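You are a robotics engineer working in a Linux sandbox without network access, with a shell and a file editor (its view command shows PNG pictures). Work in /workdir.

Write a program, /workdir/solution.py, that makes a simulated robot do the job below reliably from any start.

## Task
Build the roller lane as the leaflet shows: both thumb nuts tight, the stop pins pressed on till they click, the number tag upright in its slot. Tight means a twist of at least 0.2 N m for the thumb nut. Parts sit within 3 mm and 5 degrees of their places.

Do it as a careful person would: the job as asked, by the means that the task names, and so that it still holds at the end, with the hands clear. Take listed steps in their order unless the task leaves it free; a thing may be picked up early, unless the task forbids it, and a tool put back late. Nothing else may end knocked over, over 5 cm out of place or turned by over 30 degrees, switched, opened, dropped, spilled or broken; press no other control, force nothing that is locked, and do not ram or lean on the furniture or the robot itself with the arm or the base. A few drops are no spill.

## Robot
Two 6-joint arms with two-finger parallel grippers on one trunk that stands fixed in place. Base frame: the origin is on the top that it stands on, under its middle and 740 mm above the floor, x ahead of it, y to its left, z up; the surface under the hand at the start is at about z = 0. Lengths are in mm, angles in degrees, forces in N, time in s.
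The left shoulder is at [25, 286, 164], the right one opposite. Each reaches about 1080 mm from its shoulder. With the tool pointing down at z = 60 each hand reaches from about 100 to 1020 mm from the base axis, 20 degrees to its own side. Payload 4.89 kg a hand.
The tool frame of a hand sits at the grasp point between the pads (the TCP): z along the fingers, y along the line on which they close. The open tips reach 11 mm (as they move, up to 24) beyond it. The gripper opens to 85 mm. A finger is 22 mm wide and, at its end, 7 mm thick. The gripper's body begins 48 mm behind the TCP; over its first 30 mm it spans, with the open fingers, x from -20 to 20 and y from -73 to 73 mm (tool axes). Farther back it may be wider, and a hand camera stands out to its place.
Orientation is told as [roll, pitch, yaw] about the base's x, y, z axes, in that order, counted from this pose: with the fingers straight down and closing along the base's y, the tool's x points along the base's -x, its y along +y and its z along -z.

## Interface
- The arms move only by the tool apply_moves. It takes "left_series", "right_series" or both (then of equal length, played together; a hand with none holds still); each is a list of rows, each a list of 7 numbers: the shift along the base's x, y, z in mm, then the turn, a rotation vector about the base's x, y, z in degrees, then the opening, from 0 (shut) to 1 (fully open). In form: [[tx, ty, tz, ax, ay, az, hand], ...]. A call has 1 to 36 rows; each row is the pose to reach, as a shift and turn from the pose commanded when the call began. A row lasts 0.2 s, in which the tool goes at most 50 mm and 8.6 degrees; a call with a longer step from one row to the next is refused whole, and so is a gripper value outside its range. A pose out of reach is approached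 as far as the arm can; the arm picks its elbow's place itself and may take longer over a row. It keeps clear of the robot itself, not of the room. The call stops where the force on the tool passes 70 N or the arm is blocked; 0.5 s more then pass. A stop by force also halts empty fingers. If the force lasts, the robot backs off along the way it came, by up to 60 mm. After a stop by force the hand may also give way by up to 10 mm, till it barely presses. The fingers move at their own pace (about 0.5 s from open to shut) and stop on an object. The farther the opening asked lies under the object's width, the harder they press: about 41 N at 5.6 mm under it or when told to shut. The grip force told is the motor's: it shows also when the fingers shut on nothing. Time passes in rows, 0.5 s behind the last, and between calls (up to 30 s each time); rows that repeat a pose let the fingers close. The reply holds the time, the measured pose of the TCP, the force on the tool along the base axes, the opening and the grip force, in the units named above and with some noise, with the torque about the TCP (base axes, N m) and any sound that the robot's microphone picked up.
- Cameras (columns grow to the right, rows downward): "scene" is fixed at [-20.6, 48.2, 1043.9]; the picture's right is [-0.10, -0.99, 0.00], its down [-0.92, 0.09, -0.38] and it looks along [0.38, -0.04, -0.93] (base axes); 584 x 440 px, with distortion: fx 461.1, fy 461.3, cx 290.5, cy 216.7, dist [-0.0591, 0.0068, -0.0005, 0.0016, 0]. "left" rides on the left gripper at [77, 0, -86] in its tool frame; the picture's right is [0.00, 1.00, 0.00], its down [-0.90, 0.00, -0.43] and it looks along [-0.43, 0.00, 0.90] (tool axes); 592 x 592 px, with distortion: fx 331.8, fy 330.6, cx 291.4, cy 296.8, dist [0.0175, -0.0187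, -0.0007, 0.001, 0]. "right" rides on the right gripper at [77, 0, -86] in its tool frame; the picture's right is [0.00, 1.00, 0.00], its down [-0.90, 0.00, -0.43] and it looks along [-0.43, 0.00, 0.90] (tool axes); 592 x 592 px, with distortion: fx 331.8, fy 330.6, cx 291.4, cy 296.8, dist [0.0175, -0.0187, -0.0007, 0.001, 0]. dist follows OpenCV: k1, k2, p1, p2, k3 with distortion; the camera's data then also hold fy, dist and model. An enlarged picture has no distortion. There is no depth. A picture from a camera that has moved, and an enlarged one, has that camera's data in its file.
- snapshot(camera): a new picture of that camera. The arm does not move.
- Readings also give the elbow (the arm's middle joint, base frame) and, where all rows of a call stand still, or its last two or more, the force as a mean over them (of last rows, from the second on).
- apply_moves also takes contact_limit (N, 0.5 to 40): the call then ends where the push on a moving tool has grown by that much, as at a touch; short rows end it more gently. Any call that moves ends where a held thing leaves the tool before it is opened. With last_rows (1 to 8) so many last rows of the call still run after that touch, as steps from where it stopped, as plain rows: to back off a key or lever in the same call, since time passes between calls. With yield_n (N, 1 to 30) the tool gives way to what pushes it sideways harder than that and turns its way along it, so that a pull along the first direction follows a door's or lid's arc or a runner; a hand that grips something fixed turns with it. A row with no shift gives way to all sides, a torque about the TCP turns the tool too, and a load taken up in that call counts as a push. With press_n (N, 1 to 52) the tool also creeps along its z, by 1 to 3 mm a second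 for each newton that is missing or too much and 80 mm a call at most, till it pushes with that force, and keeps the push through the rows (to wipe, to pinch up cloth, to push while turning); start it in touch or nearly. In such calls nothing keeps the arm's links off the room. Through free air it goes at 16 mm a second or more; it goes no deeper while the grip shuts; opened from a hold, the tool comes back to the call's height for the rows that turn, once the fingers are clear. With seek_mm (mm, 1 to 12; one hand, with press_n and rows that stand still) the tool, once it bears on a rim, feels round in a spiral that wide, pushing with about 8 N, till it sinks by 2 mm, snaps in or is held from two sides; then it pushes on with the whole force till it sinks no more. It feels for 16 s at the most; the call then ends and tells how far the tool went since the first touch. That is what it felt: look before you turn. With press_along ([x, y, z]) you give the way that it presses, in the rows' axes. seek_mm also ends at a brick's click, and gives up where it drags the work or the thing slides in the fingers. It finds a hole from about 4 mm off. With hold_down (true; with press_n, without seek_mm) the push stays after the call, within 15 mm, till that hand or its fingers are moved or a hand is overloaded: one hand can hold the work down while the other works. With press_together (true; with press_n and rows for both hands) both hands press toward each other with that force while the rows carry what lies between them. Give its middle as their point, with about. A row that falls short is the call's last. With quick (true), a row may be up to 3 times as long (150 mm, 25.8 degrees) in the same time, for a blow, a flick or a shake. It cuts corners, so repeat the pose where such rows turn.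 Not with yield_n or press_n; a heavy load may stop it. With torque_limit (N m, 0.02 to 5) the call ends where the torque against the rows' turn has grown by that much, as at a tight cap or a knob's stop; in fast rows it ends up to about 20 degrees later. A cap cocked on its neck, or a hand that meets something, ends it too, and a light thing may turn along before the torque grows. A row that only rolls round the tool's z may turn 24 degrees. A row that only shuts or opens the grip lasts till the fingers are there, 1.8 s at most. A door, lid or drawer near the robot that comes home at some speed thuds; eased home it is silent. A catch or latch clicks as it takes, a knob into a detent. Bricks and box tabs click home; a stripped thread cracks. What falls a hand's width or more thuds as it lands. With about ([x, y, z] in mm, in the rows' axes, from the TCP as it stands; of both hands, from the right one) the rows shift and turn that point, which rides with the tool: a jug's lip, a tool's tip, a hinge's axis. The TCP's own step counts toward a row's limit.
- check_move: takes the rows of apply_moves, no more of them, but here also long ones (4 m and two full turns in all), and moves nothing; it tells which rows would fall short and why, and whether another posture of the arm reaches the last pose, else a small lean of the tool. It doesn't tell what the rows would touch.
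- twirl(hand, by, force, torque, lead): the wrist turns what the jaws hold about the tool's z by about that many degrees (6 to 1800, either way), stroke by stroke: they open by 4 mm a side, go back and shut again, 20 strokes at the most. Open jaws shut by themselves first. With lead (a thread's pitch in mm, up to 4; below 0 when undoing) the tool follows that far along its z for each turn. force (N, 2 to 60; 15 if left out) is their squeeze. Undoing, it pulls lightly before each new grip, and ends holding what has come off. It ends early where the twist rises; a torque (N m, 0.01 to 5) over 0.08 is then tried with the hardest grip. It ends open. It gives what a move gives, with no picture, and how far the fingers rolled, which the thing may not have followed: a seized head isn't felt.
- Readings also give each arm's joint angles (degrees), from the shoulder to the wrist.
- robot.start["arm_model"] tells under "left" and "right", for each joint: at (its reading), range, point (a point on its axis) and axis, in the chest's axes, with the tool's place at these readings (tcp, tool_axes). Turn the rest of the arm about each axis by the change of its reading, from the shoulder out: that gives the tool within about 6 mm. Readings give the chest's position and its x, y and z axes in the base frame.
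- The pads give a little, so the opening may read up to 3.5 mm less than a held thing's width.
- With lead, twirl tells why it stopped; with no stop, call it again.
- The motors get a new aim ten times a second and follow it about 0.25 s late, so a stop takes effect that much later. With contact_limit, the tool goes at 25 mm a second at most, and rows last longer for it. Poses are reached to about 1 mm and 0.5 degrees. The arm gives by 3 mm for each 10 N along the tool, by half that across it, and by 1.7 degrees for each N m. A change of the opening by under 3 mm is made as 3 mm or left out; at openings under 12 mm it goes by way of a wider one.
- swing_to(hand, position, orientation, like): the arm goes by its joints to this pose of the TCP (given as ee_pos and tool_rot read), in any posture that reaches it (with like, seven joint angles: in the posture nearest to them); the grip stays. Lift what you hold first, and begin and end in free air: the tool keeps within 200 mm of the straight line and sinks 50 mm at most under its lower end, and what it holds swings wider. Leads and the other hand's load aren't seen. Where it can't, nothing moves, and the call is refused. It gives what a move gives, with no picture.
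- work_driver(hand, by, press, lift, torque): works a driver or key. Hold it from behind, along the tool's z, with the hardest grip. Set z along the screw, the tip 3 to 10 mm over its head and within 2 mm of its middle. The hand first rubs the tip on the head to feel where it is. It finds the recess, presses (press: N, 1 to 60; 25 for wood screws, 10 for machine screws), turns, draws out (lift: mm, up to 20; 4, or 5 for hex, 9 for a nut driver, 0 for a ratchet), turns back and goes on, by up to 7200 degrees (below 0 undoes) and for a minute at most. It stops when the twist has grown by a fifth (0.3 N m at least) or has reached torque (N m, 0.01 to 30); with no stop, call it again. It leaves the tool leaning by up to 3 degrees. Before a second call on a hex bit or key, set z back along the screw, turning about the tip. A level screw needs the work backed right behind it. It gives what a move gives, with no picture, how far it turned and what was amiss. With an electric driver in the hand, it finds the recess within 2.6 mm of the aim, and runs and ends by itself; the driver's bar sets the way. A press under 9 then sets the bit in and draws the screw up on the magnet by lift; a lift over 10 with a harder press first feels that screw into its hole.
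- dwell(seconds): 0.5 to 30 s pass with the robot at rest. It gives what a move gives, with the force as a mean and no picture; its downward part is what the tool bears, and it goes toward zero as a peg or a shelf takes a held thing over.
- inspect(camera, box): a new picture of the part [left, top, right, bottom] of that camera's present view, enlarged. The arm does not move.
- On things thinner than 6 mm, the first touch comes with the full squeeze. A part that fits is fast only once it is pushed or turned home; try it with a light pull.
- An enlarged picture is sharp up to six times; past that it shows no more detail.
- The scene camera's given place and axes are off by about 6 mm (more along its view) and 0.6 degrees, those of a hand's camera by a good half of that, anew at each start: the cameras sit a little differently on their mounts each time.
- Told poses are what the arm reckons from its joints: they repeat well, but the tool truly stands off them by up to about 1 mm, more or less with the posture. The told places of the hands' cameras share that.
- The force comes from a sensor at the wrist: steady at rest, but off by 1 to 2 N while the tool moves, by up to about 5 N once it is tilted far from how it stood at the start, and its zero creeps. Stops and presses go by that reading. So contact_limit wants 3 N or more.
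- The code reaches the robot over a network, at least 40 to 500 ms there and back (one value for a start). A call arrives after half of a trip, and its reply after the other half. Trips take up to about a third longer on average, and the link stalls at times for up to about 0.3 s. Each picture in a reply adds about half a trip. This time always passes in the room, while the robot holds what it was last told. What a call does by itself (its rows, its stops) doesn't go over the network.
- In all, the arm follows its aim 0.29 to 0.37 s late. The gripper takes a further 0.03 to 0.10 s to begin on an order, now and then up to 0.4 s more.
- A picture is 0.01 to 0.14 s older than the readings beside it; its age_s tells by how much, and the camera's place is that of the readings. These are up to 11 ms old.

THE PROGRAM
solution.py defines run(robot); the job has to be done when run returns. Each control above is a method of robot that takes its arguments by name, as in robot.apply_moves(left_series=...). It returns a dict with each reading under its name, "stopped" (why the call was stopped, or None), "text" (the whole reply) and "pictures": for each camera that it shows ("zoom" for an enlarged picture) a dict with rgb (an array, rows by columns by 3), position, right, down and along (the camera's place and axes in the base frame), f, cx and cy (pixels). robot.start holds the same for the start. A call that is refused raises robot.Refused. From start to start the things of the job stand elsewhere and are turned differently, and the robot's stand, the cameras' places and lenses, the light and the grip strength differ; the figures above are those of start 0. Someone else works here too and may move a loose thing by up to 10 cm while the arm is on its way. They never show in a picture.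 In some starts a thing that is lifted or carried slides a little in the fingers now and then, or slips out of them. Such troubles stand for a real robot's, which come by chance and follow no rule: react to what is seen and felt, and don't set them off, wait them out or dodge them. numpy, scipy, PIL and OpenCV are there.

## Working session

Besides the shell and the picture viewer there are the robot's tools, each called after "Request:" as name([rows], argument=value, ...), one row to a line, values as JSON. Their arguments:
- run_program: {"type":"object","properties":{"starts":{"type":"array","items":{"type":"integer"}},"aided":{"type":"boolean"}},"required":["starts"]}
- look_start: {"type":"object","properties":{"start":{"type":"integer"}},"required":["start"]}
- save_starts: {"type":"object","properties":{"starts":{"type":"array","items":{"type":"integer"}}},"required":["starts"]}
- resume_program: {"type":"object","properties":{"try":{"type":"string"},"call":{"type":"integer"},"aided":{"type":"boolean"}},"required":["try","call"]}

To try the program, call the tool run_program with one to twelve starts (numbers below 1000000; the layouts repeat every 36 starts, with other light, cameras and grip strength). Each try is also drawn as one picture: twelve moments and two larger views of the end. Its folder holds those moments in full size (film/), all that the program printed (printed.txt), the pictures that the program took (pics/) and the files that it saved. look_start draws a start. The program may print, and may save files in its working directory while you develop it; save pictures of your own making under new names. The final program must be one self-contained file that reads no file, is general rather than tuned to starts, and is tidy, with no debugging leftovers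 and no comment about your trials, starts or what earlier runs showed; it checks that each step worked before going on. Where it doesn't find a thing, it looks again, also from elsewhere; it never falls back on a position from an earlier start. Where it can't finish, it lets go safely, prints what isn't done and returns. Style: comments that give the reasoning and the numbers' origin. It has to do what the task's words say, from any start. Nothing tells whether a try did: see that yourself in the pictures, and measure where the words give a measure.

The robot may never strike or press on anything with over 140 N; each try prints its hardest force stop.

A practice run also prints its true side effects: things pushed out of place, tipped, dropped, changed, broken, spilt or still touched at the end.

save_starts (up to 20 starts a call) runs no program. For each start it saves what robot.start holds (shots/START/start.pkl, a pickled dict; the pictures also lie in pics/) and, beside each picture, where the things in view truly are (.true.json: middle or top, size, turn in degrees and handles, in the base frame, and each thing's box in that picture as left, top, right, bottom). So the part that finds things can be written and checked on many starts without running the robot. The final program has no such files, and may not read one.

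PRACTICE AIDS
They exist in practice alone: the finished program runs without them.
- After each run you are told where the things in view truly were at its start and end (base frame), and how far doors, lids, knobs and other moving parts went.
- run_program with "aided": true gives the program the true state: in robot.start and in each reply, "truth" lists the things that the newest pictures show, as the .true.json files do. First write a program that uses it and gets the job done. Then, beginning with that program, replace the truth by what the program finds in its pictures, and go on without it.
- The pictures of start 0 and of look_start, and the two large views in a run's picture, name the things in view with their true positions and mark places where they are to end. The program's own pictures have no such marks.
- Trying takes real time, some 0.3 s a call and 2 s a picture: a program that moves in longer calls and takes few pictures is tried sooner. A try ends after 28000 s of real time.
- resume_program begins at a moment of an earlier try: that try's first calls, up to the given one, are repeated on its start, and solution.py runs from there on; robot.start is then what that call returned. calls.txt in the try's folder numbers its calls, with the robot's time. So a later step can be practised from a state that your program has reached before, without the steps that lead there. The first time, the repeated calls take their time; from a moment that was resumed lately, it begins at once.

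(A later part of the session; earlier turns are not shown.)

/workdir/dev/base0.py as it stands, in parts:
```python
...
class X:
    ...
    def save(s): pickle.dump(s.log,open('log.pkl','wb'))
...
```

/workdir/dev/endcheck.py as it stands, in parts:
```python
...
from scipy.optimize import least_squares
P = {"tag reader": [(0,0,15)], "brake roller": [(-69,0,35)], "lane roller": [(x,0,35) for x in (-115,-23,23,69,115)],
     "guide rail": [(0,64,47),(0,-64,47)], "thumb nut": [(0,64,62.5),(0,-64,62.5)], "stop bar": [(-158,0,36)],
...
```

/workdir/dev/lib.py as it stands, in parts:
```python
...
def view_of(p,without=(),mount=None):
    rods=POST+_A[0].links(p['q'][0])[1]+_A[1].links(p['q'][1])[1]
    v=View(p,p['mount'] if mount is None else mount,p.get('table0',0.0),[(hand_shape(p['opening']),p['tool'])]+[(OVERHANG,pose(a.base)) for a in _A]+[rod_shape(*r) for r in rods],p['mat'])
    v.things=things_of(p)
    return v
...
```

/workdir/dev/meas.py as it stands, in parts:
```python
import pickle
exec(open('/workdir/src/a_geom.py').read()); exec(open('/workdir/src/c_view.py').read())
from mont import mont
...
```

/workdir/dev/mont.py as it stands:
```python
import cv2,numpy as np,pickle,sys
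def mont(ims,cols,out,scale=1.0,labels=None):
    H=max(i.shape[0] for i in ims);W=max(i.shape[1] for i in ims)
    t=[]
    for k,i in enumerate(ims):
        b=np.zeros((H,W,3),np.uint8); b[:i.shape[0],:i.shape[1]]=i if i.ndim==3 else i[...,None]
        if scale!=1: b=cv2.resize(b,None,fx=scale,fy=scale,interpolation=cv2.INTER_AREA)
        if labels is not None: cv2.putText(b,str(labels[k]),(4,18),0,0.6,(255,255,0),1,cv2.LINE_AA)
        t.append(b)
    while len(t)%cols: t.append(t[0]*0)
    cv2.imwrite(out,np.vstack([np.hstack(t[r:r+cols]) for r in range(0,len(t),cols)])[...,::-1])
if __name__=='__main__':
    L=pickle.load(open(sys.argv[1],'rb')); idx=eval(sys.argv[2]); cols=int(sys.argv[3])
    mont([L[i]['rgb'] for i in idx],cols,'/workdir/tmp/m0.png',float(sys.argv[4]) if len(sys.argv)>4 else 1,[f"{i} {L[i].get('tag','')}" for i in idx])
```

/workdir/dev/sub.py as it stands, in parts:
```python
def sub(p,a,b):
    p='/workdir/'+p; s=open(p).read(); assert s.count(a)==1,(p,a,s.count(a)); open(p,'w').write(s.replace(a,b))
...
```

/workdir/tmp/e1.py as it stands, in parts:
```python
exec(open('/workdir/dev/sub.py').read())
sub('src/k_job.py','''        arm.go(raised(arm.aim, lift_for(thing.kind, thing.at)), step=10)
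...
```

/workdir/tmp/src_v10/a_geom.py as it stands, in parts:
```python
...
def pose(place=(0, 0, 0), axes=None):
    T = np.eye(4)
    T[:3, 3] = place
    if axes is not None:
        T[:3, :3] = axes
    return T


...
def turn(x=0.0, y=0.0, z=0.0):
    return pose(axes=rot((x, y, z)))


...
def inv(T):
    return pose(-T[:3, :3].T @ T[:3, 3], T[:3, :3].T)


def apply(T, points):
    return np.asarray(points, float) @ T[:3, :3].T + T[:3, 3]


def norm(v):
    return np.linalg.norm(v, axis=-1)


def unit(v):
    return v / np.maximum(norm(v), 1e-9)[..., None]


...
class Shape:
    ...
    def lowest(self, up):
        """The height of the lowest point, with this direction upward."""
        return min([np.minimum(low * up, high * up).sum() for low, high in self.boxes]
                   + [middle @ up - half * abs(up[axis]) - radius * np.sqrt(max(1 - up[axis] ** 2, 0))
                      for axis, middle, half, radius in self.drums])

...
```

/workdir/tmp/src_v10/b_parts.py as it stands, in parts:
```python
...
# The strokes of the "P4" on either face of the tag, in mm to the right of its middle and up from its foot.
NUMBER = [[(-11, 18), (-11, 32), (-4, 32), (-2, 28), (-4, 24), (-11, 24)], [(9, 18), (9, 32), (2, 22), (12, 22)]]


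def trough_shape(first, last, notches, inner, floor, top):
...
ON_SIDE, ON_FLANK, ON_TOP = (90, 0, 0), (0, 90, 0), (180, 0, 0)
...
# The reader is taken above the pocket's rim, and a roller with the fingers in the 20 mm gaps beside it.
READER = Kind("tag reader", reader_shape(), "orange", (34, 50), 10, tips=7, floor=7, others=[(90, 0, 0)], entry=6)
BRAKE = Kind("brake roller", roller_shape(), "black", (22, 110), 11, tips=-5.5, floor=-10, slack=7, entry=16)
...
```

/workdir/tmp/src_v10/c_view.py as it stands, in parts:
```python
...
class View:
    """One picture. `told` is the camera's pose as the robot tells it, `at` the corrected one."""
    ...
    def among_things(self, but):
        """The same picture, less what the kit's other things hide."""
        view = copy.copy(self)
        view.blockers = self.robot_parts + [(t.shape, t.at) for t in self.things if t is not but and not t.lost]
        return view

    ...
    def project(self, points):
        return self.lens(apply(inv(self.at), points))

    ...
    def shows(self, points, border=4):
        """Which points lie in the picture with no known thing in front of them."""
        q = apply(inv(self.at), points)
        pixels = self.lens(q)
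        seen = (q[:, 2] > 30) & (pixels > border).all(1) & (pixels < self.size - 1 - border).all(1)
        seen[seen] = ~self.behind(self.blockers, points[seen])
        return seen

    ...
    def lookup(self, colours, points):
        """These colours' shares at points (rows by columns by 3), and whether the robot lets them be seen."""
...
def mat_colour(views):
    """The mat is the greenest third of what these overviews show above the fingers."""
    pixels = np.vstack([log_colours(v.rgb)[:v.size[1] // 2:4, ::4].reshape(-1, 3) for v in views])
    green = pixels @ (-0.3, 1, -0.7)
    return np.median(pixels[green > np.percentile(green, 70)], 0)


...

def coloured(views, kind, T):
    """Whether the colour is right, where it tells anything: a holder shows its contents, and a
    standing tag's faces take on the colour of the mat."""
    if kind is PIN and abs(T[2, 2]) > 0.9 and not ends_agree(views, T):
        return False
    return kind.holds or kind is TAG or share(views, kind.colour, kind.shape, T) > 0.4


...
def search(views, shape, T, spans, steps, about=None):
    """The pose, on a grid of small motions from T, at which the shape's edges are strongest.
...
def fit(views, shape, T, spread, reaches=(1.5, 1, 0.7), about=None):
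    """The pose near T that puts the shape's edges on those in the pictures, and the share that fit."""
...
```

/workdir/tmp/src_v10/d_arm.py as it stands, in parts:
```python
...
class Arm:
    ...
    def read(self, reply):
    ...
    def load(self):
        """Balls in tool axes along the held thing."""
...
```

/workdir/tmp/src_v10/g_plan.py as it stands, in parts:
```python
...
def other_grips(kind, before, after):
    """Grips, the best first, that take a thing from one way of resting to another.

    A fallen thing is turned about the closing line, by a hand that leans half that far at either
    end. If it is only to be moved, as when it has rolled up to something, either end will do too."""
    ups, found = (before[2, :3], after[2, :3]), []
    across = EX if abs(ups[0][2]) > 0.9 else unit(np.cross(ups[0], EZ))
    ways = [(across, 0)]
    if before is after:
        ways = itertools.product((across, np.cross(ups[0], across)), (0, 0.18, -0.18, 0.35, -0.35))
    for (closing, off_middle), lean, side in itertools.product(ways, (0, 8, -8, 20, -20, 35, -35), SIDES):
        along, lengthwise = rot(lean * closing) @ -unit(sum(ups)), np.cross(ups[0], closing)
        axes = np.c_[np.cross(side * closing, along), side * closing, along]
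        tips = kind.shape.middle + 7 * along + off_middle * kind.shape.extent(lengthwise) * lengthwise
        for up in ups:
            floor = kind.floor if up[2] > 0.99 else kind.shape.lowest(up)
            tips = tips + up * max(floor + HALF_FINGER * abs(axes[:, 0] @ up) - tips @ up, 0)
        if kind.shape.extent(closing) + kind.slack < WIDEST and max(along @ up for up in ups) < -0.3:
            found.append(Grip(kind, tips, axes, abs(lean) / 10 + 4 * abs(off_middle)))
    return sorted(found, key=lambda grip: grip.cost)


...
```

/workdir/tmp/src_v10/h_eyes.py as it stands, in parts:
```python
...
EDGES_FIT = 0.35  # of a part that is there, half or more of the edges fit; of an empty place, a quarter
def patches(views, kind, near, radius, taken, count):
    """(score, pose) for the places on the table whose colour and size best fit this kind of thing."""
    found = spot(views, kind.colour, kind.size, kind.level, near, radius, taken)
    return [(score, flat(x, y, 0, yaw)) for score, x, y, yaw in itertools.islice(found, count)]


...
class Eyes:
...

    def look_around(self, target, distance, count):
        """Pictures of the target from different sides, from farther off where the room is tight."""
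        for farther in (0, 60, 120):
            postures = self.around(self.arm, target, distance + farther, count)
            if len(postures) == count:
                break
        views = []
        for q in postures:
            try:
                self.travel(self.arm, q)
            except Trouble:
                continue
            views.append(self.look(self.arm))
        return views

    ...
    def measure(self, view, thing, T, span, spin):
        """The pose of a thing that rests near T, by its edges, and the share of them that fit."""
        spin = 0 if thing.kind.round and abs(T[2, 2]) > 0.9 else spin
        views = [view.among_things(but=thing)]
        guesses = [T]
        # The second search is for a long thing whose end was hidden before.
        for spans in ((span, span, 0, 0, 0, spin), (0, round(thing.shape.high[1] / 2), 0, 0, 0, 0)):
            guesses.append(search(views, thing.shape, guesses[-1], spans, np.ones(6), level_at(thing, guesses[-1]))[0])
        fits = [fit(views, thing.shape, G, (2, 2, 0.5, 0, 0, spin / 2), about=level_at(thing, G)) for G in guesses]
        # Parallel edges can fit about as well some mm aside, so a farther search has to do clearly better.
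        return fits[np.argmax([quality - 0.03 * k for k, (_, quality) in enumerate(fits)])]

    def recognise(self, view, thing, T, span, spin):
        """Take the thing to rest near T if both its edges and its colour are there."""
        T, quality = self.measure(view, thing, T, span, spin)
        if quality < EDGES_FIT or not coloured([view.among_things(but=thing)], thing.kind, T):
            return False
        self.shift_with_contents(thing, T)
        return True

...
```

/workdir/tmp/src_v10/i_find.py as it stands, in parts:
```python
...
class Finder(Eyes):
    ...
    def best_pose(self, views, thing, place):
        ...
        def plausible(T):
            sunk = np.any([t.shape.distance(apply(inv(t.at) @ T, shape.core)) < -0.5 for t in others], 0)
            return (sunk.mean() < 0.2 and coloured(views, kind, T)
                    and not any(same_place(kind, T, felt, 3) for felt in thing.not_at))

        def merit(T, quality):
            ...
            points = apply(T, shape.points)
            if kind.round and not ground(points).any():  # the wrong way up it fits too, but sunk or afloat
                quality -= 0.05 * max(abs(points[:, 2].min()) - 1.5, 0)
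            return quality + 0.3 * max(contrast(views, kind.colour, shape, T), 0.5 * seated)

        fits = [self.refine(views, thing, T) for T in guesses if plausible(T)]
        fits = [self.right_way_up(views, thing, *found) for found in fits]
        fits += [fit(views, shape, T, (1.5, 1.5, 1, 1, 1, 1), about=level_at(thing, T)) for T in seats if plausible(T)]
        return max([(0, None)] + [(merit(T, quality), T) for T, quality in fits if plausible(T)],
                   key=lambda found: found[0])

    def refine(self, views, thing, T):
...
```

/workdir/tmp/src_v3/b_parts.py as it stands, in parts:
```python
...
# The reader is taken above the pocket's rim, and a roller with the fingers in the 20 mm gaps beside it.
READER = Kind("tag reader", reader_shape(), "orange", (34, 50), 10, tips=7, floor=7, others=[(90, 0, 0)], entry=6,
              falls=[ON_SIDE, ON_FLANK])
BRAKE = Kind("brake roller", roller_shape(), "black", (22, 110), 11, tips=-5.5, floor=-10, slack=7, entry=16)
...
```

View /workdir/tmp/s.png

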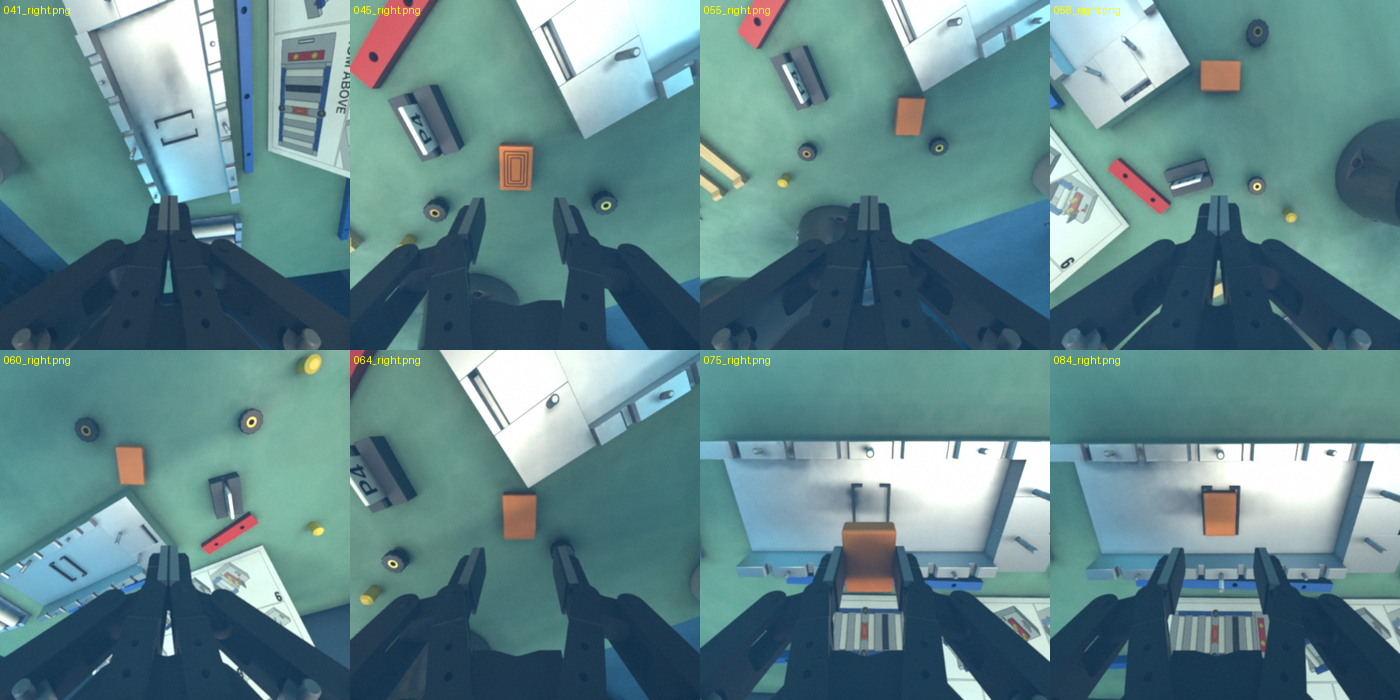

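```bash
cd /workdir && cat dev/lib.py dev/hooks.py dev/tail.py && cat dev/lane.py && ls dev && ls runs | tail -60 | tr '\n' ' ' && cat runs/068_start203/pics/055_right.json && sed -n 36,80p runs/068_start203/calls.txt | tr '\n' ';'
```

```text
import pickle,sys,time,glob,json,os
for f in sorted(glob.glob('/workdir/src/[a-y]_*.py')): exec(compile(open(f).read(),f,'exec'))
sys.path.insert(0,'/workdir/dev')
from mont import mont
class Fake:
    def __init__(s,n): s.start=pickle.load(open(f'/workdir/shots/{n}/start.pkl','rb'))
def truth_of(s):
    """all true things of a layout, merged from the saved shots and aided surveys"""
    out=[]
    def add(ts):
        for t in ts:
            if not any(o['name']==t['name'] and norm(np.array(o['centre'])-t['centre'])<6 for o in out): out.append(t)
    for f in glob.glob(f'/workdir/shots/{s%36}/pics/*.true.json'): add(json.load(open(f))['things'])
    for f in glob.glob(f'/workdir/runs/01[2-3]_start{s}/log.pkl'):
        for p in pickle.load(open(f,'rb')): add(p['truth'] or [])
    return out
def survey_views(s,run='012'):
    rb=Fake(s%36); L,R=Arm(rb,'left'),Arm(rb,'right')
    log=pickle.load(open(f'/workdir/runs/{run}_start{s}/log.pkl','rb')); V=[]
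    for p in log:
        rods=POST+L.links(p['q'][0])[1]+R.links(p['q'][1])[1]
        v=View(p,robot_parts=[(hand_shape(p['opening']),p['tool'])]+[rod_shape(*r) for r in rods]); v.hand=p['hand']; V.append(v)
    for h in('left','right'):
        m=mat_colour([v for v in V if v.hand==h])
        for v in V:
            if v.hand==h: v.mat=m
    return V
def paint(v):
    v.colour('mat'); c={k:v.colour(k) for k in v._colours}; v.lookup(('mat',),np.zeros((1,1,3)))
    pal={'mat':(0,120,0),'black':(60,0,60),'white':(255,255,255),'yellow':(255,255,0),'orange':(255,140,0),'red':(255,0,0),'blue':(0,0,255)}
    im=sum(c[k][...,None]*np.array(p) for k,p in pal.items())+np.clip(1-sum(c[k] for k in pal),0,1)[...,None]*128
    return np.where(v._clear[...,None]>.5,np.clip(im,0,255),v.rgb).astype(np.uint8)
def true_room(s):
    rb=Fake(s%36); room=Room([Arm(rb,'left'),Arm(rb,'right')]); T=truth_of(s)
    K={k.name:k for k in (READER,BRAKE,ROLLER,RAIL,NUT,BAR,PIN,TAG)}
    h=np.zeros(GRID.shape[:2]); room.wall=730
    for t in T:
        c=t['centre']; n=t['name']
        if n=='lane frame': room.frame=Thing(LANE,flat(c[0],c[1],0,t['yaw'])@shift(27.5)); room.things.append(room.frame)
        elif n=='leaflet':
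            l=apply(inv(flat(c[0],c[1],0,t['yaw']+90)),GRID); h=np.where((abs(l[...,1])<215)&(l[...,0]>-101),np.minimum(280,(l[...,0]+101)*2.14),0); room.wall=c[0]+125
        elif n in K:
            k=K[n]; z={BRAKE:23.5,ROLLER:23.5,TAG:6}.get(k,0)
            room.things.append(Thing(k,flat(c[0],c[1],z,t['yaw']+(90 if k in(RAIL,TAG) else 0))))
            if k is TAG: room.things.append(Thing(HOLDER,flat(c[0],c[1],0,t['yaw']+90)))
    rs=[t for t in room.things if t.kind in(BRAKE,ROLLER)]
    if len(rs)==6: room.things.append(Thing(ROLLER_TRAY,flat(*np.mean([t.at[:2,3] for t in rs],0),0,yaw_of(rs[0].at))))
    room.set_heights(h); room.table=(GRID[...,0]>-60)&(GRID[...,0]<room.wall)&(abs(GRID[...,1])<620)
    for a in room.arms: a.parked=np.r_[-165,FOLDED,0]
    return room
KINDS={k.name:k for k in (LANE,ROLLER_TRAY,HOLDER,READER,BRAKE,ROLLER,RAIL,NUT,BAR,PIN,TAG)}
def _six(T): return np.r_[T[:3,3],rotvec(T)]
np.set_printoptions(precision=2,suppress=True,linewidth=200)
def load_log(run):
    L=pickle.load(open(f'/workdir/runs/{run}/log.pkl','rb'))
    for p in L: p['rgb']=cv2.imdecode(p['rgb'],1)
    return L
_A=[Arm(Fake(0),'left'),Arm(Fake(0),'right')]
ASSEMBLY=[FRAME]
for _k,_p in STEPS: ASSEMBLY.append(ASSEMBLY[-1].joined(_k.shape,_p))
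def things_of(p):
    T=[Thing(KINDS[n],A.copy()) for n,A,_ in p['things']]
    for k in p['lost']: T[k].lost=True
    T=[t for t,(_,_,pl) in zip(T,p['things']) if not pl]
    if T: T[0].shape=ASSEMBLY[18-len(T)]
    return T
def view_of(p,without=(),mount=None):
    rods=POST+_A[0].links(p['q'][0])[1]+_A[1].links(p['q'][1])[1]
    v=View(p,p['mount'] if mount is None else mount,p.get('table0',0.0),[(hand_shape(p['opening']),p['tool'])]+[(OVERHANG,pose(a.base)) for a in _A]+[rod_shape(*r) for r in rods],p['mat'])
    v.things=things_of(p)
    return v
def job_of(run,i,L=None):
    """a Job in the state of picture i of a run"""
    L=L or load_log(run); s=int(run.split('start')[1]); J=Job(Fake(s%36)); V=[]
    first=list(itertools.takewhile(lambda p:p['tag']=='overviews',L))
    for p in first:
        v=view_of(p); v.hand=p['hand']; v.things=J.things; V.append(v)
    for a in J.arms:
        a.mat=mat_colour([v for v in V if v.hand==a.name])
        for v in V:
            if v.hand==a.name: v.mat=a.mat
    J.things[:]=[Thing(KINDS[n],T) for n,T,_ in L[len(first)]['things']]
    J.room.map_out(V); J.first=V; set_state(J,L[i]); return J
def set_state(J,p):
    J.things[:]=things_of(p)
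    J.frame=next(t for t in J.things if t.kind is LANE)
    for a,q in zip(J.arms,p['q']):
        a.q=q; a.at=a.aim=a.links(q)[0][0]; a.thing=None
        if a.name==p['hand']: J.arm=a; a.at=a.aim=p['tool']; a.opening=a.asked=p['opening']; a.mount_error=p['mount']; a.table=p['table0']
def jview(J,p):
    v=view_of(p); v.things=J.things; v.log=p; return v
def pic_views(run,J):
    """overviews from a run's pics folder"""
    V=[]
    for f in sorted(glob.glob(f'/workdir/runs/{run}/pics/*.json')):
        if '/000_' in f: continue
        p=json.load(open(f)); p['rgb']=cv2.imread(f[:-4]+'png')[...,::-1]; p['position']=np.array(p['position'])
        a=J.arms['right' in os.path.basename(f)]; o=J.arms[a is J.arms[0]]
        tool=View(p).told@inv(a.camera); q=a.joints(tool)[0]
        bl=[(hand_shape(0),tool)]+[(OVERHANG,pose(x.base)) for x in J.arms]+[rod_shape(*r) for r in POST+a.links(q)[1]+o.links(o.parked)[1]]
        v=View(p,robot_parts=bl,things=J.things); v.hand=a.name; V.append(v)
    for a in J.arms:
        a.mat=mat_colour([v for v in V[:7] if v.hand==a.name])
        for v in V:
            if v.hand==a.name: v.mat=a.mat
    return V
_wrap(Eyes,'survey',lambda s,r:([int(a.parked[0]) for a in s.arms],s.room.wall,'cpu %.0f'%(time.process_time()-_T0)))
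_wrap(Eyes,'calibrate',lambda s,r:(s.arm.name,_six(s.arm.mount_error),s.arm.table,_err('frame',s.frame.at,FRAME),[round(p['fits'][-1][2],2) for p in _LOG[-5:]]))
_wrap(Eyes,'locate',lambda s,r,v,t:('#%d'%v.log['i'],t.kind.name,_fits(v),_err(t.kind.name,t.at,t.shape)))
_wrap(Eyes,'locate_frame',lambda s,r,v:(_fits(v,2),s.frame.at[:3,3],yaw_of(s.frame.at)))
_wrap(Eyes,'in_hand',lambda s,r,v,t:('#%d'%v.log['i'],_fits(v),_six(s.arm.grip.tool@s.arm.held),_err(t.kind.name,t.at,t.shape)))

_wrap(Job,'choose',lambda s,r,kind,place:('=====',kind.name,r.arm.name,'cost',r.cost,'tilt',round(angle_between((r.start@r.grip.tool)[:3,2],-EZ)),r.stroke or '','' if r.final else 'TABLE %s'%r.end[:3,3]))
_wrap(Job,'approach',lambda s,r,plan:None if norm((inv(plan.thing.at@plan.grip.tool)@r)[:3,3])<.1 and s.arm.asked==plan.grip.opening else ('CLOSE',(inv(plan.thing.at@plan.grip.tool)@r)[1,3],s.arm.asked,s.planner.leeway(plan.thing,plan.grip)[0]))
_wrap(Job,'drag',lambda s,r,plan:(plan.end[:3,3]-plan.start[:3,3],))
_wrap(Job,'lower',lambda s,r,T,*a:('proud',r,'off',(s.arm.at-T)[:2,3],'deg',gap(s.arm.at,T)[1],'touch %.0fN'%s.arm.force[2] if s.arm.stopped else ''))
_wrap(Job,'pick',lambda s,r,plan:('opening',plan.arm.opening,'grip',s.robot.last[plan.arm.name+'_gripper_force']))
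_wrap(Job,'press_on',lambda s,r:(r,s.arm.heard,s.arm.force))
_wrap(Job,'screw_on',lambda s,r,*a:(s.arm.torque[2],s.arm.thing.loose,s.faults,'z',(s.arm.at@s.arm.held)[2,3]))
_wrap(Job,'feel_height',lambda s,r,*a:(_six(s.arm.grip.tool@s.arm.held),))
_wrap(Job,'set_down',lambda s,r,end:(end[:3,3],))
_wrap(Job,'put',lambda s,r,place,stroke:('#%d'%_LOG[-1]['i'],[(round(f[2],2),_six(inv(s.frame.at@place)@f[1])[[0,1,2,5]].round(1)) for f in _LOG[-1]['fits'][-2:]]))
_run=run
def run(robot):
    try: _run(_Rb(robot))
    except Exception: _say(traceback.format_exc()); print(traceback.format_exc().strip().split('\n')[-1])
    finally:
        _say('cpu',time.process_time()-_T0)
        for p in _LOG: p['rgb']=cv2.imencode('.jpg',p['rgb'],[cv2.IMWRITE_JPEG_QUALITY,98,cv2.IMWRITE_JPEG_SAMPLING_FACTOR,cv2.IMWRITE_JPEG_SAMPLING_FACTOR_444])[1]
        pickle.dump(_LOG,open('log.pkl','wb'))
_bp=Finder.best_pose
def best_pose(self,views,thing,place):
    t0=time.process_time(); q,T=_bp(self,views,thing,place)
    views[-1].log['exam']=dict(n=len(views),thing=self.things.index(thing),place=place,q=q,T=T,carriers=[t.carrier and self.things.index(t.carrier) for t in self.things])
    tr=[t for v in views for t in (v.log['truth'] or []) if t['name']==thing.kind.name and all(norm(o.middle-t['centre'])>5 for o in self.things if o is not thing)]
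    _note(self,'EXAM #%d'%views[-1].log['i'],thing.kind.name,'q',q,*([] if T is None else [apply(T,thing.shape.middle).round(1),T[2,:3]]),'cpu %.0f'%(time.process_time()-t0),*[(t['centre'],t['tilt'],t['yaw']) for t in tr[:1]])
    return q,T
Finder.best_pose=best_pose
_send=Arm.send
def send(self,poses,opening=None,**limits):
    ok=_send(self,poses,opening,**limits)
    if not ok and not self.stopped and not limits:
        _say('   SHORT call',self.robot.n,self.name,'rows',len(poses),'gap',np.round(gap(self.at,poses[-1]),1),'q',self.q,'goal q',self.joints(poses[-1])[0],self.robot.last['text'].split('chest axes')[1][60:].replace('\n',' | ')[:300])
    return ok
Arm.send=send
_send2=Arm.send
def send(self,poses,opening=None,**limits):
    z=self.torque[2]; ok=_send2(self,poses,opening,**limits)
    if self.thing and self.thing.kind is NUT and len(poses)==3 and poses[0] is poses[1]: _say('   TW %.2f -> %.2f'%(z,self.torque[2]))
    return ok
Arm.send=send


# ---- development only ----
import pickle, time, os, traceback
_LOG=[]; _T0=time.process_time(); _TR={}
np.set_printoptions(precision=2,suppress=True,linewidth=200)
def _say(*a):
    open('notes.txt','a').write(' '.join(str(round(float(x),2)) if isinstance(x,(float,np.floating)) else str(x) for x in a)+'\n')
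class _Rb:
    def __init__(s,r): s._r=r; s.start=r.start; s.n=0; s.clock=0; s.last=None
    def __getattr__(s,k):
        f=getattr(s._r,k)
        if not callable(f): return f
        if k=='Refused': return f
        def g(**kw):
            r=f(**kw); s.n+=1; s.last=r; s.clock=r.get('clock',s.clock)
            if r.get('stopped') and k=='apply_moves' and 'changed by as much' not in r['stopped']: _say('   STOP call',s.n,r['stopped'][:90],r['left_ee_pos' if 'left_series' in kw else 'right_ee_pos'])
            if 'seek_mm' in kw: _say('   SEEK call',s.n,[l for l in r['text'].split('\n') if 'felt' in l or 'seek' in l or 'sank' in l or 'touch' in l][:2])
            if 'leant' in r.get('text',''): _say('   LEANT call',s.n,[l for l in r['text'].split('\n') if 'leant' in l])
            if r.get('heard'): _say('   HEARD call',s.n,r['heard'])
            return r
        return g
def _note(self,*a,**k): _say('  [%d %.0fs]'%(self.robot.n,self.robot.clock),*a,*[f'{x}={np.round(v,2) if isinstance(v,(float,np.ndarray,np.floating)) else v}' for x,v in k.items()])
_look=Eyes.look
def look(self,arm,*a,**k):
    v=_look(self,arm,*a,**k); r=self.robot.last
    p=dict(r['pictures'][arm.name]); p.update(hand=arm.name,tool=arm.at,q=[x.q for x in self.arms],opening=arm.opening,truth=r.get('truth'),mount=arm.mount_error,mat=arm.mat,table0=arm.table,
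        things=[(t.kind.name,t.at.copy(),False) for t in self.things],lost=[k for k,t in enumerate(self.things) if t.lost],held=[k for k,t in enumerate(self.things) if t is arm.thing],n=self.robot.n,fits=[],tag=traceback.extract_stack()[-2].name)
    v.log=p; p['i']=len(_LOG); _LOG.append(p); return v
Eyes.look=look
_SH={id(k.shape):k.name for k in (LANE,ROLLER_TRAY,HOLDER,READER,ROLLER,RAIL,NUT,BAR,PIN,TAG)}
_fit=fit
def fit(views,shape,T,*a,**k):
    R,q=_fit(views,shape,T,*a,**k)
    if len(views)==1:
        v=views[0]; v.log['fits'].append((_SH.get(id(shape)),R,q,v.visible_edges(shape,R)[1]))
    return R,q
def _wrap(cls,name,show):
    f=getattr(cls,name)
    def g(self,*a,**k):
        try: r=f(self,*a,**k)
        except Trouble as e: _note(self,name,'TROUBLE',e); raise
        try: o=show(self,r,*a,**k)
        except Exception as e: o=('show failed',repr(e))
        if o is not None: _note(self,name,*o)
        return r
    setattr(cls,name,g)
def _six(T): return np.r_[T[:3,3],rotvec(T)]
def _err(name,T,shape):
    tr=[t for t in (_LOG[-1]['truth'] or []) if t['name'].endswith(name.split()[-1])]
    c=apply(T,(shape.low+shape.high)/2)
    if not tr: return ''
    t=min(tr,key=lambda t:norm(c-t['centre'])); return 'err %s'%(c-t['centre']).round(1)
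def _fits(v,n=3): return [round(f[2],2) for f in v.log['fits'][-n:]]
# lane.py out.png run... : for each run, the late pictures that best show both nuts and the far roller
exec(open('/workdir/dev/lib.py').read())
from PIL import Image
rows=[]
for run in sys.argv[2:]:
    L=pickle.load(open(f'/workdir/runs/{run}/log.pkl','rb')); row=[]
    late=[p for p in L if not any(n=='thumb nut' for n,_,_ in p['things']) and p['i']>30]
    for pt in ((0,64,66),(0,-64,66),(115,0,45)):
        best=None
        for p in late+[p for p in L if p['tag']=='put'][-6:]:
            q=dict(p); q['rgb']=np.zeros((592,592,3),np.uint8); v=view_of(q); c=apply(p['things'][0][1],pt)
            if v.shows(c[None],20)[0]: best=(p,v.project(c[None])[0]) if best is None or p['i']>best[0]['i'] else best
        if best is None: row.append(np.zeros((220,220,3),np.uint8)); continue
        p,(x,y)=best; im=cv2.warpAffine(cv2.imdecode(p['rgb'],1),np.array([[1.5,0,110-1.5*x],[0,1.5,110-1.5*y]]),(220,220))
        cv2.putText(im,f"{run[-3:]} #{p['i']}/{len(L)}",(3,14),0,0.45,(255,255,0)); row.append(im)
    rows.append(np.hstack(row))
Image.fromarray(np.vstack(rows)).save(sys.argv[1])
__pycache__
an4.py
base0.py
dims.pkl
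dims2.py
e1.py
e10.py
e2.py
e3.py
e4.py
e5.py
e6.py
e7.py
e8.py
e9.py
endcheck.py
fitdims.py
geo.py
hooks.py
kin0.py
lane.py
last.py
lib.py
meas.py
mont.py
nt.sh
ov.py
ov2.py
ov3.py
probe.py
sheet.py
stats.py
sub.py
t0.py
t1.py
t10.py
t11.py
t12.py
t13.py
t14.py
t15.py
t16.py
t17.py
t18.py
t19.py
t2.py
t20.py
t21.py
t22.py
t23.py
t24.py
t25.py
t26.py
t27.py
t28.py
t29.py
t3.py
t30.py
t31.py
t32.py
t33.py
t34.py
t35.py
t36.py
t37.py
t38.py
t39.py
t4.py
t40.py
t41.py
t42.py
t43.py
t44.py
t45.py
t46.py
t47.py
t48.py
t49.py
t5.py
t50.py
t51.py
t52.py
t53.py
t54.py
t55.py
t56.py
t57.py
t58.py
t59.py
t6.py
t60.py
t61.py
t62.py
t7.py
t8.py
t9.py
tail.py
unused.py
x1.py
x10.py
x11.py
x12.py
x13.py
x14.py
x15.py
x2.py
x3.py
x4.py
x5.py
x6.py
x7.py
x8.py
x9.py
054_start159 054_start160 054_start161 054_start162 055_start152 056_start163 056_start164 056_start165 056_start166 056_start167 056_start168 057_start169 057_start170 057_start171 057_start172 057_start173 057_start174 058_start171 059_start16 059_start2 059_start27 059_start9 060_start175 060_start176 060_start177 060_start178 060_start179 060_start180 061_start181 061_start182 061_start183 061_start184 061_start185 061_start186 062_start11 062_start3 063_start11 063_start3 064_start11 064_start3 065_start11 065_start3 066_start187 066_start188 066_start189 066_start190 066_start191 066_start192 067_start193 067_start194 067_start195 067_start196 067_start197 067_start198 068_start199 068_start200 068_start201 068_start202 068_start203 068_start204 {"position": [310.0, 189.6, 264.6], "right": [-0.5003, -0.8659, 0.0001], "down": [-0.7066, 0.4083, 0.5779], "along": [-0.5005, 0.2891, -0.8161], "f": 331.8, "cx": 291.4, "cy": 296.8, "fy": 330.6, "dist": [0.0175, -0.0187, -0.0007, 0.001, 0], "model": "radial", "age_s": 0.108}36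 112.7 s apply_moves;37 116.2 s apply_moves;38 117.5 s apply_moves;39 118.8 s apply_moves;40 120.3 s apply_moves;41 122.1 s apply_moves;42 122.3 s snapshot;43 126.2 s apply_moves;44 126.5 s snapshot;45 130.4 s apply_moves;46 130.6 s snapshot;47 143.9 s apply_moves;48 146.0 s apply_moves;49 146.2 s snapshot;50 147.8 s apply_moves;51 149.3 s apply_moves;52 152.8 s apply_moves;53 154.7 s apply_moves;54 156.0 s apply_moves;55 158.1 s apply_moves;56 163.1 s apply_moves;57 164.3 s apply_moves;58 164.6 s snapshot;59 166.6 s apply_moves;60 168.0 s apply_moves;61 170.4 s apply_moves;62 179.8 s apply_moves;63 181.1 s apply_moves;64 182.4 s apply_moves;65 184.5 s apply_moves;66 184.7 s snapshot;67 188.7 s apply_moves;68 188.9 s snapshot;69 192.3 s apply_moves;70 193.6 s apply_moves;71 197.9 s apply_moves;72 199.2 s apply_moves;73 200.5 s apply_moves;74 202.4 s apply_moves;75 207.4 s apply_moves;76 209.7 s apply_moves;77 209.9 s snapshot;78 212.1 s apply_moves;79 213.6 s apply_moves;80 217.4 s apply_moves;
```

```bash
cd /workdir && cat dev/x15.py; echo ---------; cat dev/x14.py; echo --------; cat dev/x13.py | head -80
```

```text
def _run(robot):
    """tip a rail again and again, with different overlaps"""
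    job=Job(robot); job.survey(); place=[p for k,p in STEPS if k is RAIL][0]
    job.step(RAIL,place)
    rail=next(t for t in job.things if t.kind is RAIL); m=pose(RAIL.shape.middle); job.find(rail); arm=job.arm
    rail.at=rail.at@m@turn(*ON_FLANK)@inv(m); tilt=0; c0=rail.middle
    f0=Arm.follow
    def follow(self,poses,opening=None,**k):
        if 'press_n' in k: k['press_n']=12
        return f0(self,poses,opening,**k)
    Arm.follow=follow
    for d in (2,3)*5:
        rail.examined=True; rail.lost=False
        plan=job.planner.drag(rail,{arm:0})
        if not plan: print('no plan'); break
        out=unit(plan.end[:3,3]-plan.start[:3,3])
        if out@(c0-rail.middle)<-8:
            R=pose(rail.middle)@turn(z=180)@pose(-rail.middle); rail.at=R@rail.at; out=-out
            plan.start=rail.at; plan.end=pose(20*out)@rail.at; plan.grip.tool=plan.grip.tool@turn(z=180)
        plan.grip.tool=inv(rail.at)@pose(-(d-2.5)*out)@rail.at@plan.grip.tool
        job.drag(plan); v=job.look(arm); c=rail.middle
        t=min([t for t in v.log['truth'] if t['name']=='guide rail'],key=lambda t:norm(c-t['centre']))
        print('d',d,'moved %.0f'%((t['centre']-c)@out),'tilt',t['tilt'],'FLIP' if t['tilt']!=tilt else '')
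        tilt=t['tilt']; rail.at=pose((t['centre']-c)*(1,1,0))@rail.at
---------
def _run(robot):
    """tip a rail on its flank, and fit it from there"""
    job=Job(robot); job.survey(); places=[p for k,p in STEPS if k is RAIL]
    try:
        job.step(RAIL,places[0])
        rail=next(t for t in job.things if t.kind is RAIL)
        job.find(rail); m=pose(RAIL.shape.middle); rail.at=rail.at@m@turn(*ON_FLANK)@inv(m)
        job.step(RAIL,places[1]); print('fitted')
    except (Trouble,ValueError) as e: print('failed',e)
    job.withdraw()
--------
def _run(robot):
    """let the tag topple against the deck, and fit it from there"""
    job=Job(robot); job.survey(); place=STEPS[-1][1]; shape0=job.frame.shape
    rng=np.random.default_rng(int(abs(robot.start['left_ee_pos'][0])*10))
    tag=next(t for t in job.things if t.kind is TAG)
    for trial in range(2):
        try:
            job.regroup(); plan=job.choose(TAG,place); job.pick(plan); arm=plan.arm; best=[]
            d=rng.uniform(13,24)
            for base in (flat(-205-d,30,12,0),flat(-205-d,-30,12,0),flat(-172,71+d,12,-90),flat(-172,-71-d,12,90)):
                for flip in (0,180):
                    end=job.frame.at@base@turn(y=13)@turn(z=flip)
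                    T=end@plan.grip.tool; q=arm.joints([T,raised(T,70)])
                    free=job.room.from_things(apply(end,TAG.shape.points)*(1,1,0)+(0,0,14),[tag]).min()
                    if not np.isnan(q).any() and free>3 and (job.room.clearance(arm,q,18,without=[tag])>0).all(): best.append(T)
            T=best[rng.integers(len(best))]
            job.reach(T,70); arm.go(T,step=8); job.let_go(70); tag.lost=True
            _note(job,'TOPPLED',tag.middle,'d',d)
            job.step(TAG,place); print('fitted')
            job.frame.shape=shape0; job.things.append(tag); tag.examined=False; tag.at=job.frame.at@place
        except (Trouble,ValueError) as e: print('failed',e); break
    job.withdraw()
```

```bash
cd /workdir && cat > dev/t63.py <<'EOF'
# rectified top faces of the reader: close pictures and far ones
exec(open('/workdir/dev/lib.py').read())
from PIL import Image
rows=[]; acc=[]
y,x=np.mgrid[-27:27:0.25,-19:19:0.25]
store=[]
for run in sorted(glob.glob('/workdir/runs/06[016]_*')):
    run=os.path.basename(run)
    L=pickle.load(open(f'/workdir/runs/{run}/log.pkl','rb'))[:30]; row=[]
    for p in L:
        if p['mat'] is None or not p['things']: continue
        fs=[f for f in p['fits'] if f[0]=='tag reader']
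        T=None
        if fs: T=max(fs,key=lambda f:f[2])[1]
        elif p['tag']=='look_around':
            c=[A for n,A,_ in p['things'] if n=='tag reader']
            T=c[0] if c else None
        if T is None: continue
        p['rgb']=cv2.imdecode(p['rgb'],1); v=view_of(p)
        if v.shows(apply(T,READER.shape.core)).mean()<0.9: continue
        if not fs:
            T,_=search([v],READER.shape,T,(12,12,0,0,0,12),(1,1,1,1,1,2)); T,q=fit([v],READER.shape,T,(2,2,2,0,0,3))
            if q<.35: continue
        face=apply(T,np.stack([x,y,14+0*x],-1))
        im=cv2.remap(v.rgb,v.project(face).astype(np.float32),None,cv2.INTER_CUBIC)
        d=norm(v.eye-T[:3,3]); cv2.putText(im,'%d'%d,(2,12),0,.4,(255,255,0))
        if fs and d<230 and p['tag']=='approach': acc.append(v.lookup(('light',),face)[0])
        row.append(im); store.append((run,p,T,p['tag']))
    rows+=row
print(len(rows))
rows=rows[:36]; rows+=[0*rows[0]]*(-len(rows)%9)
Image.fromarray(np.vstack([np.hstack(rows[k:k+9]) for k in range(0,len(rows),9)])).save('/workdir/tmp/s.png')
m=np.mean([a-a.mean() for a in acc],0); m=(m+m[::-1,::-1])/2
print(len(acc)); print(np.c_[x[0,76:],m[88:128,76:].mean(0)][::2].T); print(np.c_[y[108:,0],m[108:,66:86].mean(1)][::2].T)
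pickle.dump(store,open('/workdir/tmp/coil.pkl','wb'))
EOF
python3 dev/t63.py
```

```text
73
20
[[ 0.    0.5   1.    1.5   2.    2.5   3.    3.5   4.    4.5   5.    5.5   6.    6.5   7.    7.5   8.    8.5   9.    9.5  10.   10.5  11.   11.5  12.   12.5  13.   13.5  14.   14.5  15.   15.5
  16.   16.5  17.   17.5  18.   18.5 ]
 [ 0.12  0.12  0.12  0.12  0.12  0.13  0.12  0.1   0.04 -0.07 -0.13 -0.06  0.05  0.11  0.09  0.01 -0.09 -0.11 -0.02  0.08  0.12  0.08 -0.02 -0.11 -0.09  0.01  0.1   0.13  0.14  0.13  0.11  0.07
  -0.   -0.08 -0.14 -0.17 -0.16 -0.15]]
[[ 0.    0.5   1.    1.5   2.    2.5   3.    3.5   4.    4.5   5.    5.5   6.    6.5   7.    7.5   8.    8.5   9.    9.5  10.   10.5  11.   11.5  12.   12.5  13.   13.5  14.   14.5  15.   15.5
  16.   16.5  17.   17.5  18.   18.5  19.   19.5  20.   20.5  21.   21.5  22.   22.5  23.   23.5  24.   24.5  25.   25.5  26.   26.5 ]
 [ 0.12  0.12  0.12  0.12  0.12  0.12  0.12  0.12  0.12  0.12  0.12  0.12  0.12  0.12  0.12  0.12  0.12  0.12  0.12  0.12  0.12  0.12  0.12  0.1   0.03 -0.08 -0.13 -0.09  0.01  0.07  0.06 -0.02
  -0.12 -0.14 -0.07  0.02  0.07  0.03 -0.07 -0.16 -0.14 -0.04  0.05  0.1   0.12  0.12  0.12  0.08  0.02 -0.05 -0.12 -0.16 -0.17 -0.17]]
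```

View /workdir/tmp/s.png

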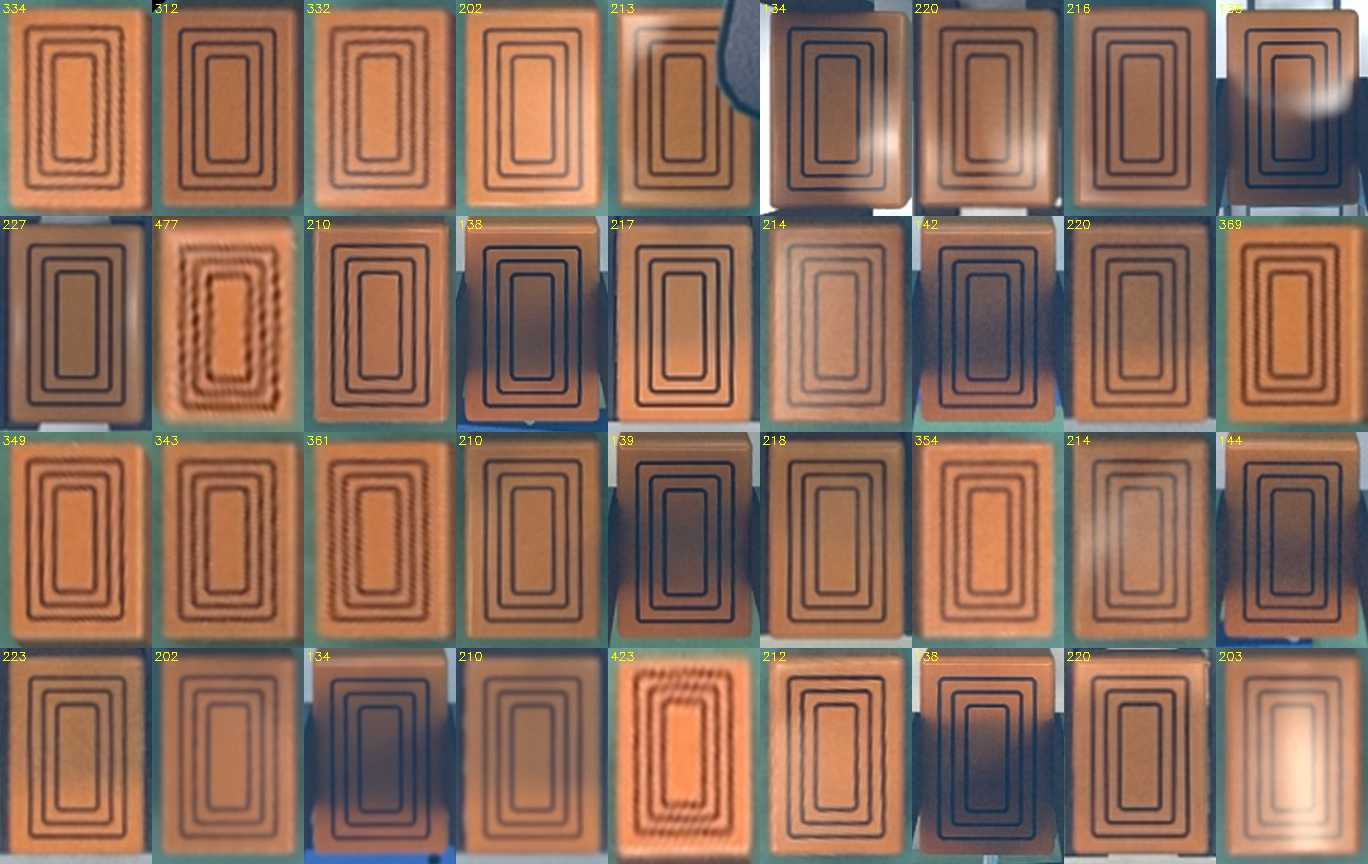

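```bash
cd /workdir && cat > tmp/p1.py <<'EOF'
exec(open('/workdir/dev/sub.py').read())
sub('src/b_parts.py', '''[(9, 18), (9, 32), (2, 22), (12, 22)]]
''', '''[(9, 18), (9, 32), (2, 22), (12, 22)]]
COIL = [(5, 13), (8.3, 16.3), (11.7, 19.7)]  # half the sizes of the loops on the reader's top; its underside is plain
''')
sub('src/b_parts.py', '''tips=7, floor=7, others=[(90, 0, 0)], entry=6)''',
    '''tips=7, floor=7, others=[(90, 0, 0)], entry=6,
              falls=[ON_SIDE, ON_FLANK, ON_TOP])''')
sub('src/c_view.py', '''def coloured(views, kind, T):''', '''def coil_agrees(views, T):
    """Whether the reader shows its coil on the face where this pose has it. Its edges are the same
    either way round."""
    y, x = np.mgrid[-23:24, -15:16]  # 2 mm more all round than the drawn loops
    ink = sum(np.exp(-np.maximum(abs(x) - a, abs(y) - b) ** 2) for a, b in COIL).astype(np.float32)
    votes = 0
    for view in views:
        facing = unit(apply(inv(T), view.eye) - READER.shape.middle)[2]
        face = apply(T, np.stack([x, y, np.full(x.shape, 14 * (facing > 0))], -1))
        if abs(facing) > 0.2 and view.shows(face.reshape(-1, 3)).mean() > 0.7:
            # Only fine detail counts, as glare and shade are broad.
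            seen, drawn = (image - cv2.GaussianBlur(image, (0, 0), 1.5) for image in
                           (-view.lookup(("light",), face)[0], ink))
            likeness = cv2.matchTemplate(np.clip(seen, -0.05, 0.05), drawn[2:-2, 2:-2], cv2.TM_CCOEFF_NORMED).max()
            votes += facing * (likeness - 0.35)
    return votes >= 0


def coloured(views, kind, T):''')
sub('src/h_eyes.py', '''        if quality < EDGES_FIT or not coloured([view.among_things(but=thing)], thing.kind, T):
            return False
''', '''        views = [view.among_things(but=thing)]
        if quality < EDGES_FIT or not coloured(views, thing.kind, T):
            return False
        if thing.kind is READER and not coil_agrees(views, T):
            return False
''')
sub('src/i_find.py', '''        return max([(0, None)] + [(merit(T, quality), T) for T, quality in fits if plausible(T)],
                   key=lambda found: found[0])
''', '''        best, T = max([(0, None)] + [(merit(T, quality), T) for T, quality in fits if plausible(T)],
                      key=lambda found: found[0])
        if kind is READER and best and not coil_agrees(views, T):  # turned over so that it keeps the edge it stands on
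            T = T @ pose(shape.middle) @ (turn(x=180) if abs(T[2, 0]) > 0.7 else turn(y=180)) @ pose(-shape.middle)
        return best, T
''')
sub('src/g_plan.py', '''            floor = kind.floor if up[2] > 0.99 else kind.shape.lowest(up)
''', '''            floor = kind.floor if up[2] > 0.99 else kind.shape.lowest(up)
            if kind is READER:  # it may lie in its pocket either way up, but is turned only on the table
                floor = kind.shape.lowest(up) + kind.floor * (before is after)
''')
EOF
python3 tmp/p1.py && cat > dev/t64.py <<'EOF'
exec(open('/workdir/dev/lib.py').read())
mt=cv2.matchTemplate; got=[]
class C:
    def __getattr__(s,k): return getattr(_cv,k)
    def matchTemplate(s,*a):
        r=mt(*a); got.append(r.max()); return r
_cv=cv2; cv2=C()
out=[]
for run,p,T,tag in pickle.load(open('/workdir/tmp/coil.pkl','rb')):
    got.clear(); v=view_of(p); ok=coil_agrees([v],T)
    if got: out.append((got[0],norm(v.eye-T[:3,3]),tag,run))
out.sort(); print(len(out)); [print(round(o[0],2),round(o[1]),*o[2:]) for o in out[:8]]; print('median',out[len(out)//2][0])
# the plain side in 203
pics={}
for f in sorted(glob.glob('/workdir/runs/068_start203/pics/*_right.json'))[1:14]:
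    p=json.load(open(f)); p['rgb']=_cv.imread(f[:-4]+'png')[...,::-1]; p['position']=np.array(p['position']); pics[int(os.path.basename(f)[:3])]=View(p)
mat=mat_colour([pics[k] for k in (18,22,25)])
for k in (45,55,58,60,64):
    v=pics[k]; v.mat=mat
    (s,T),=patches([v],READER,np.array([237,200.]),120,[],1)
    T,_=search([v],READER.shape,T,(5,5,4,0,0,8),(1,1,2,1,1,2)); T,q=fit([v],READER.shape,T,(2,2,2,0,0,3))
    got.clear(); print(k,round(q,2),coil_agrees([v],T),got)
EOF
python3 dev/t64.py
```

```text
73
0.12 416 look_around 061_start184
0.37 139 hover 066_start188
0.44 139 hover 061_start182
0.52 139 hover 066_start191
0.54 428 look_around 061_start185
0.56 135 hover 060_start175
0.58 140 hover 060_start179
0.58 138 hover 061_start185
median 0.7554016
45 0.93 True [np.float32(0.8961679)]
55 0.53 False [np.float32(0.051255185)]
58 0.61 False [np.float32(0.07914339)]
60 0.61 False [np.float32(0.048930846)]
64 0.87 False [np.float32(0.037207462)]
```

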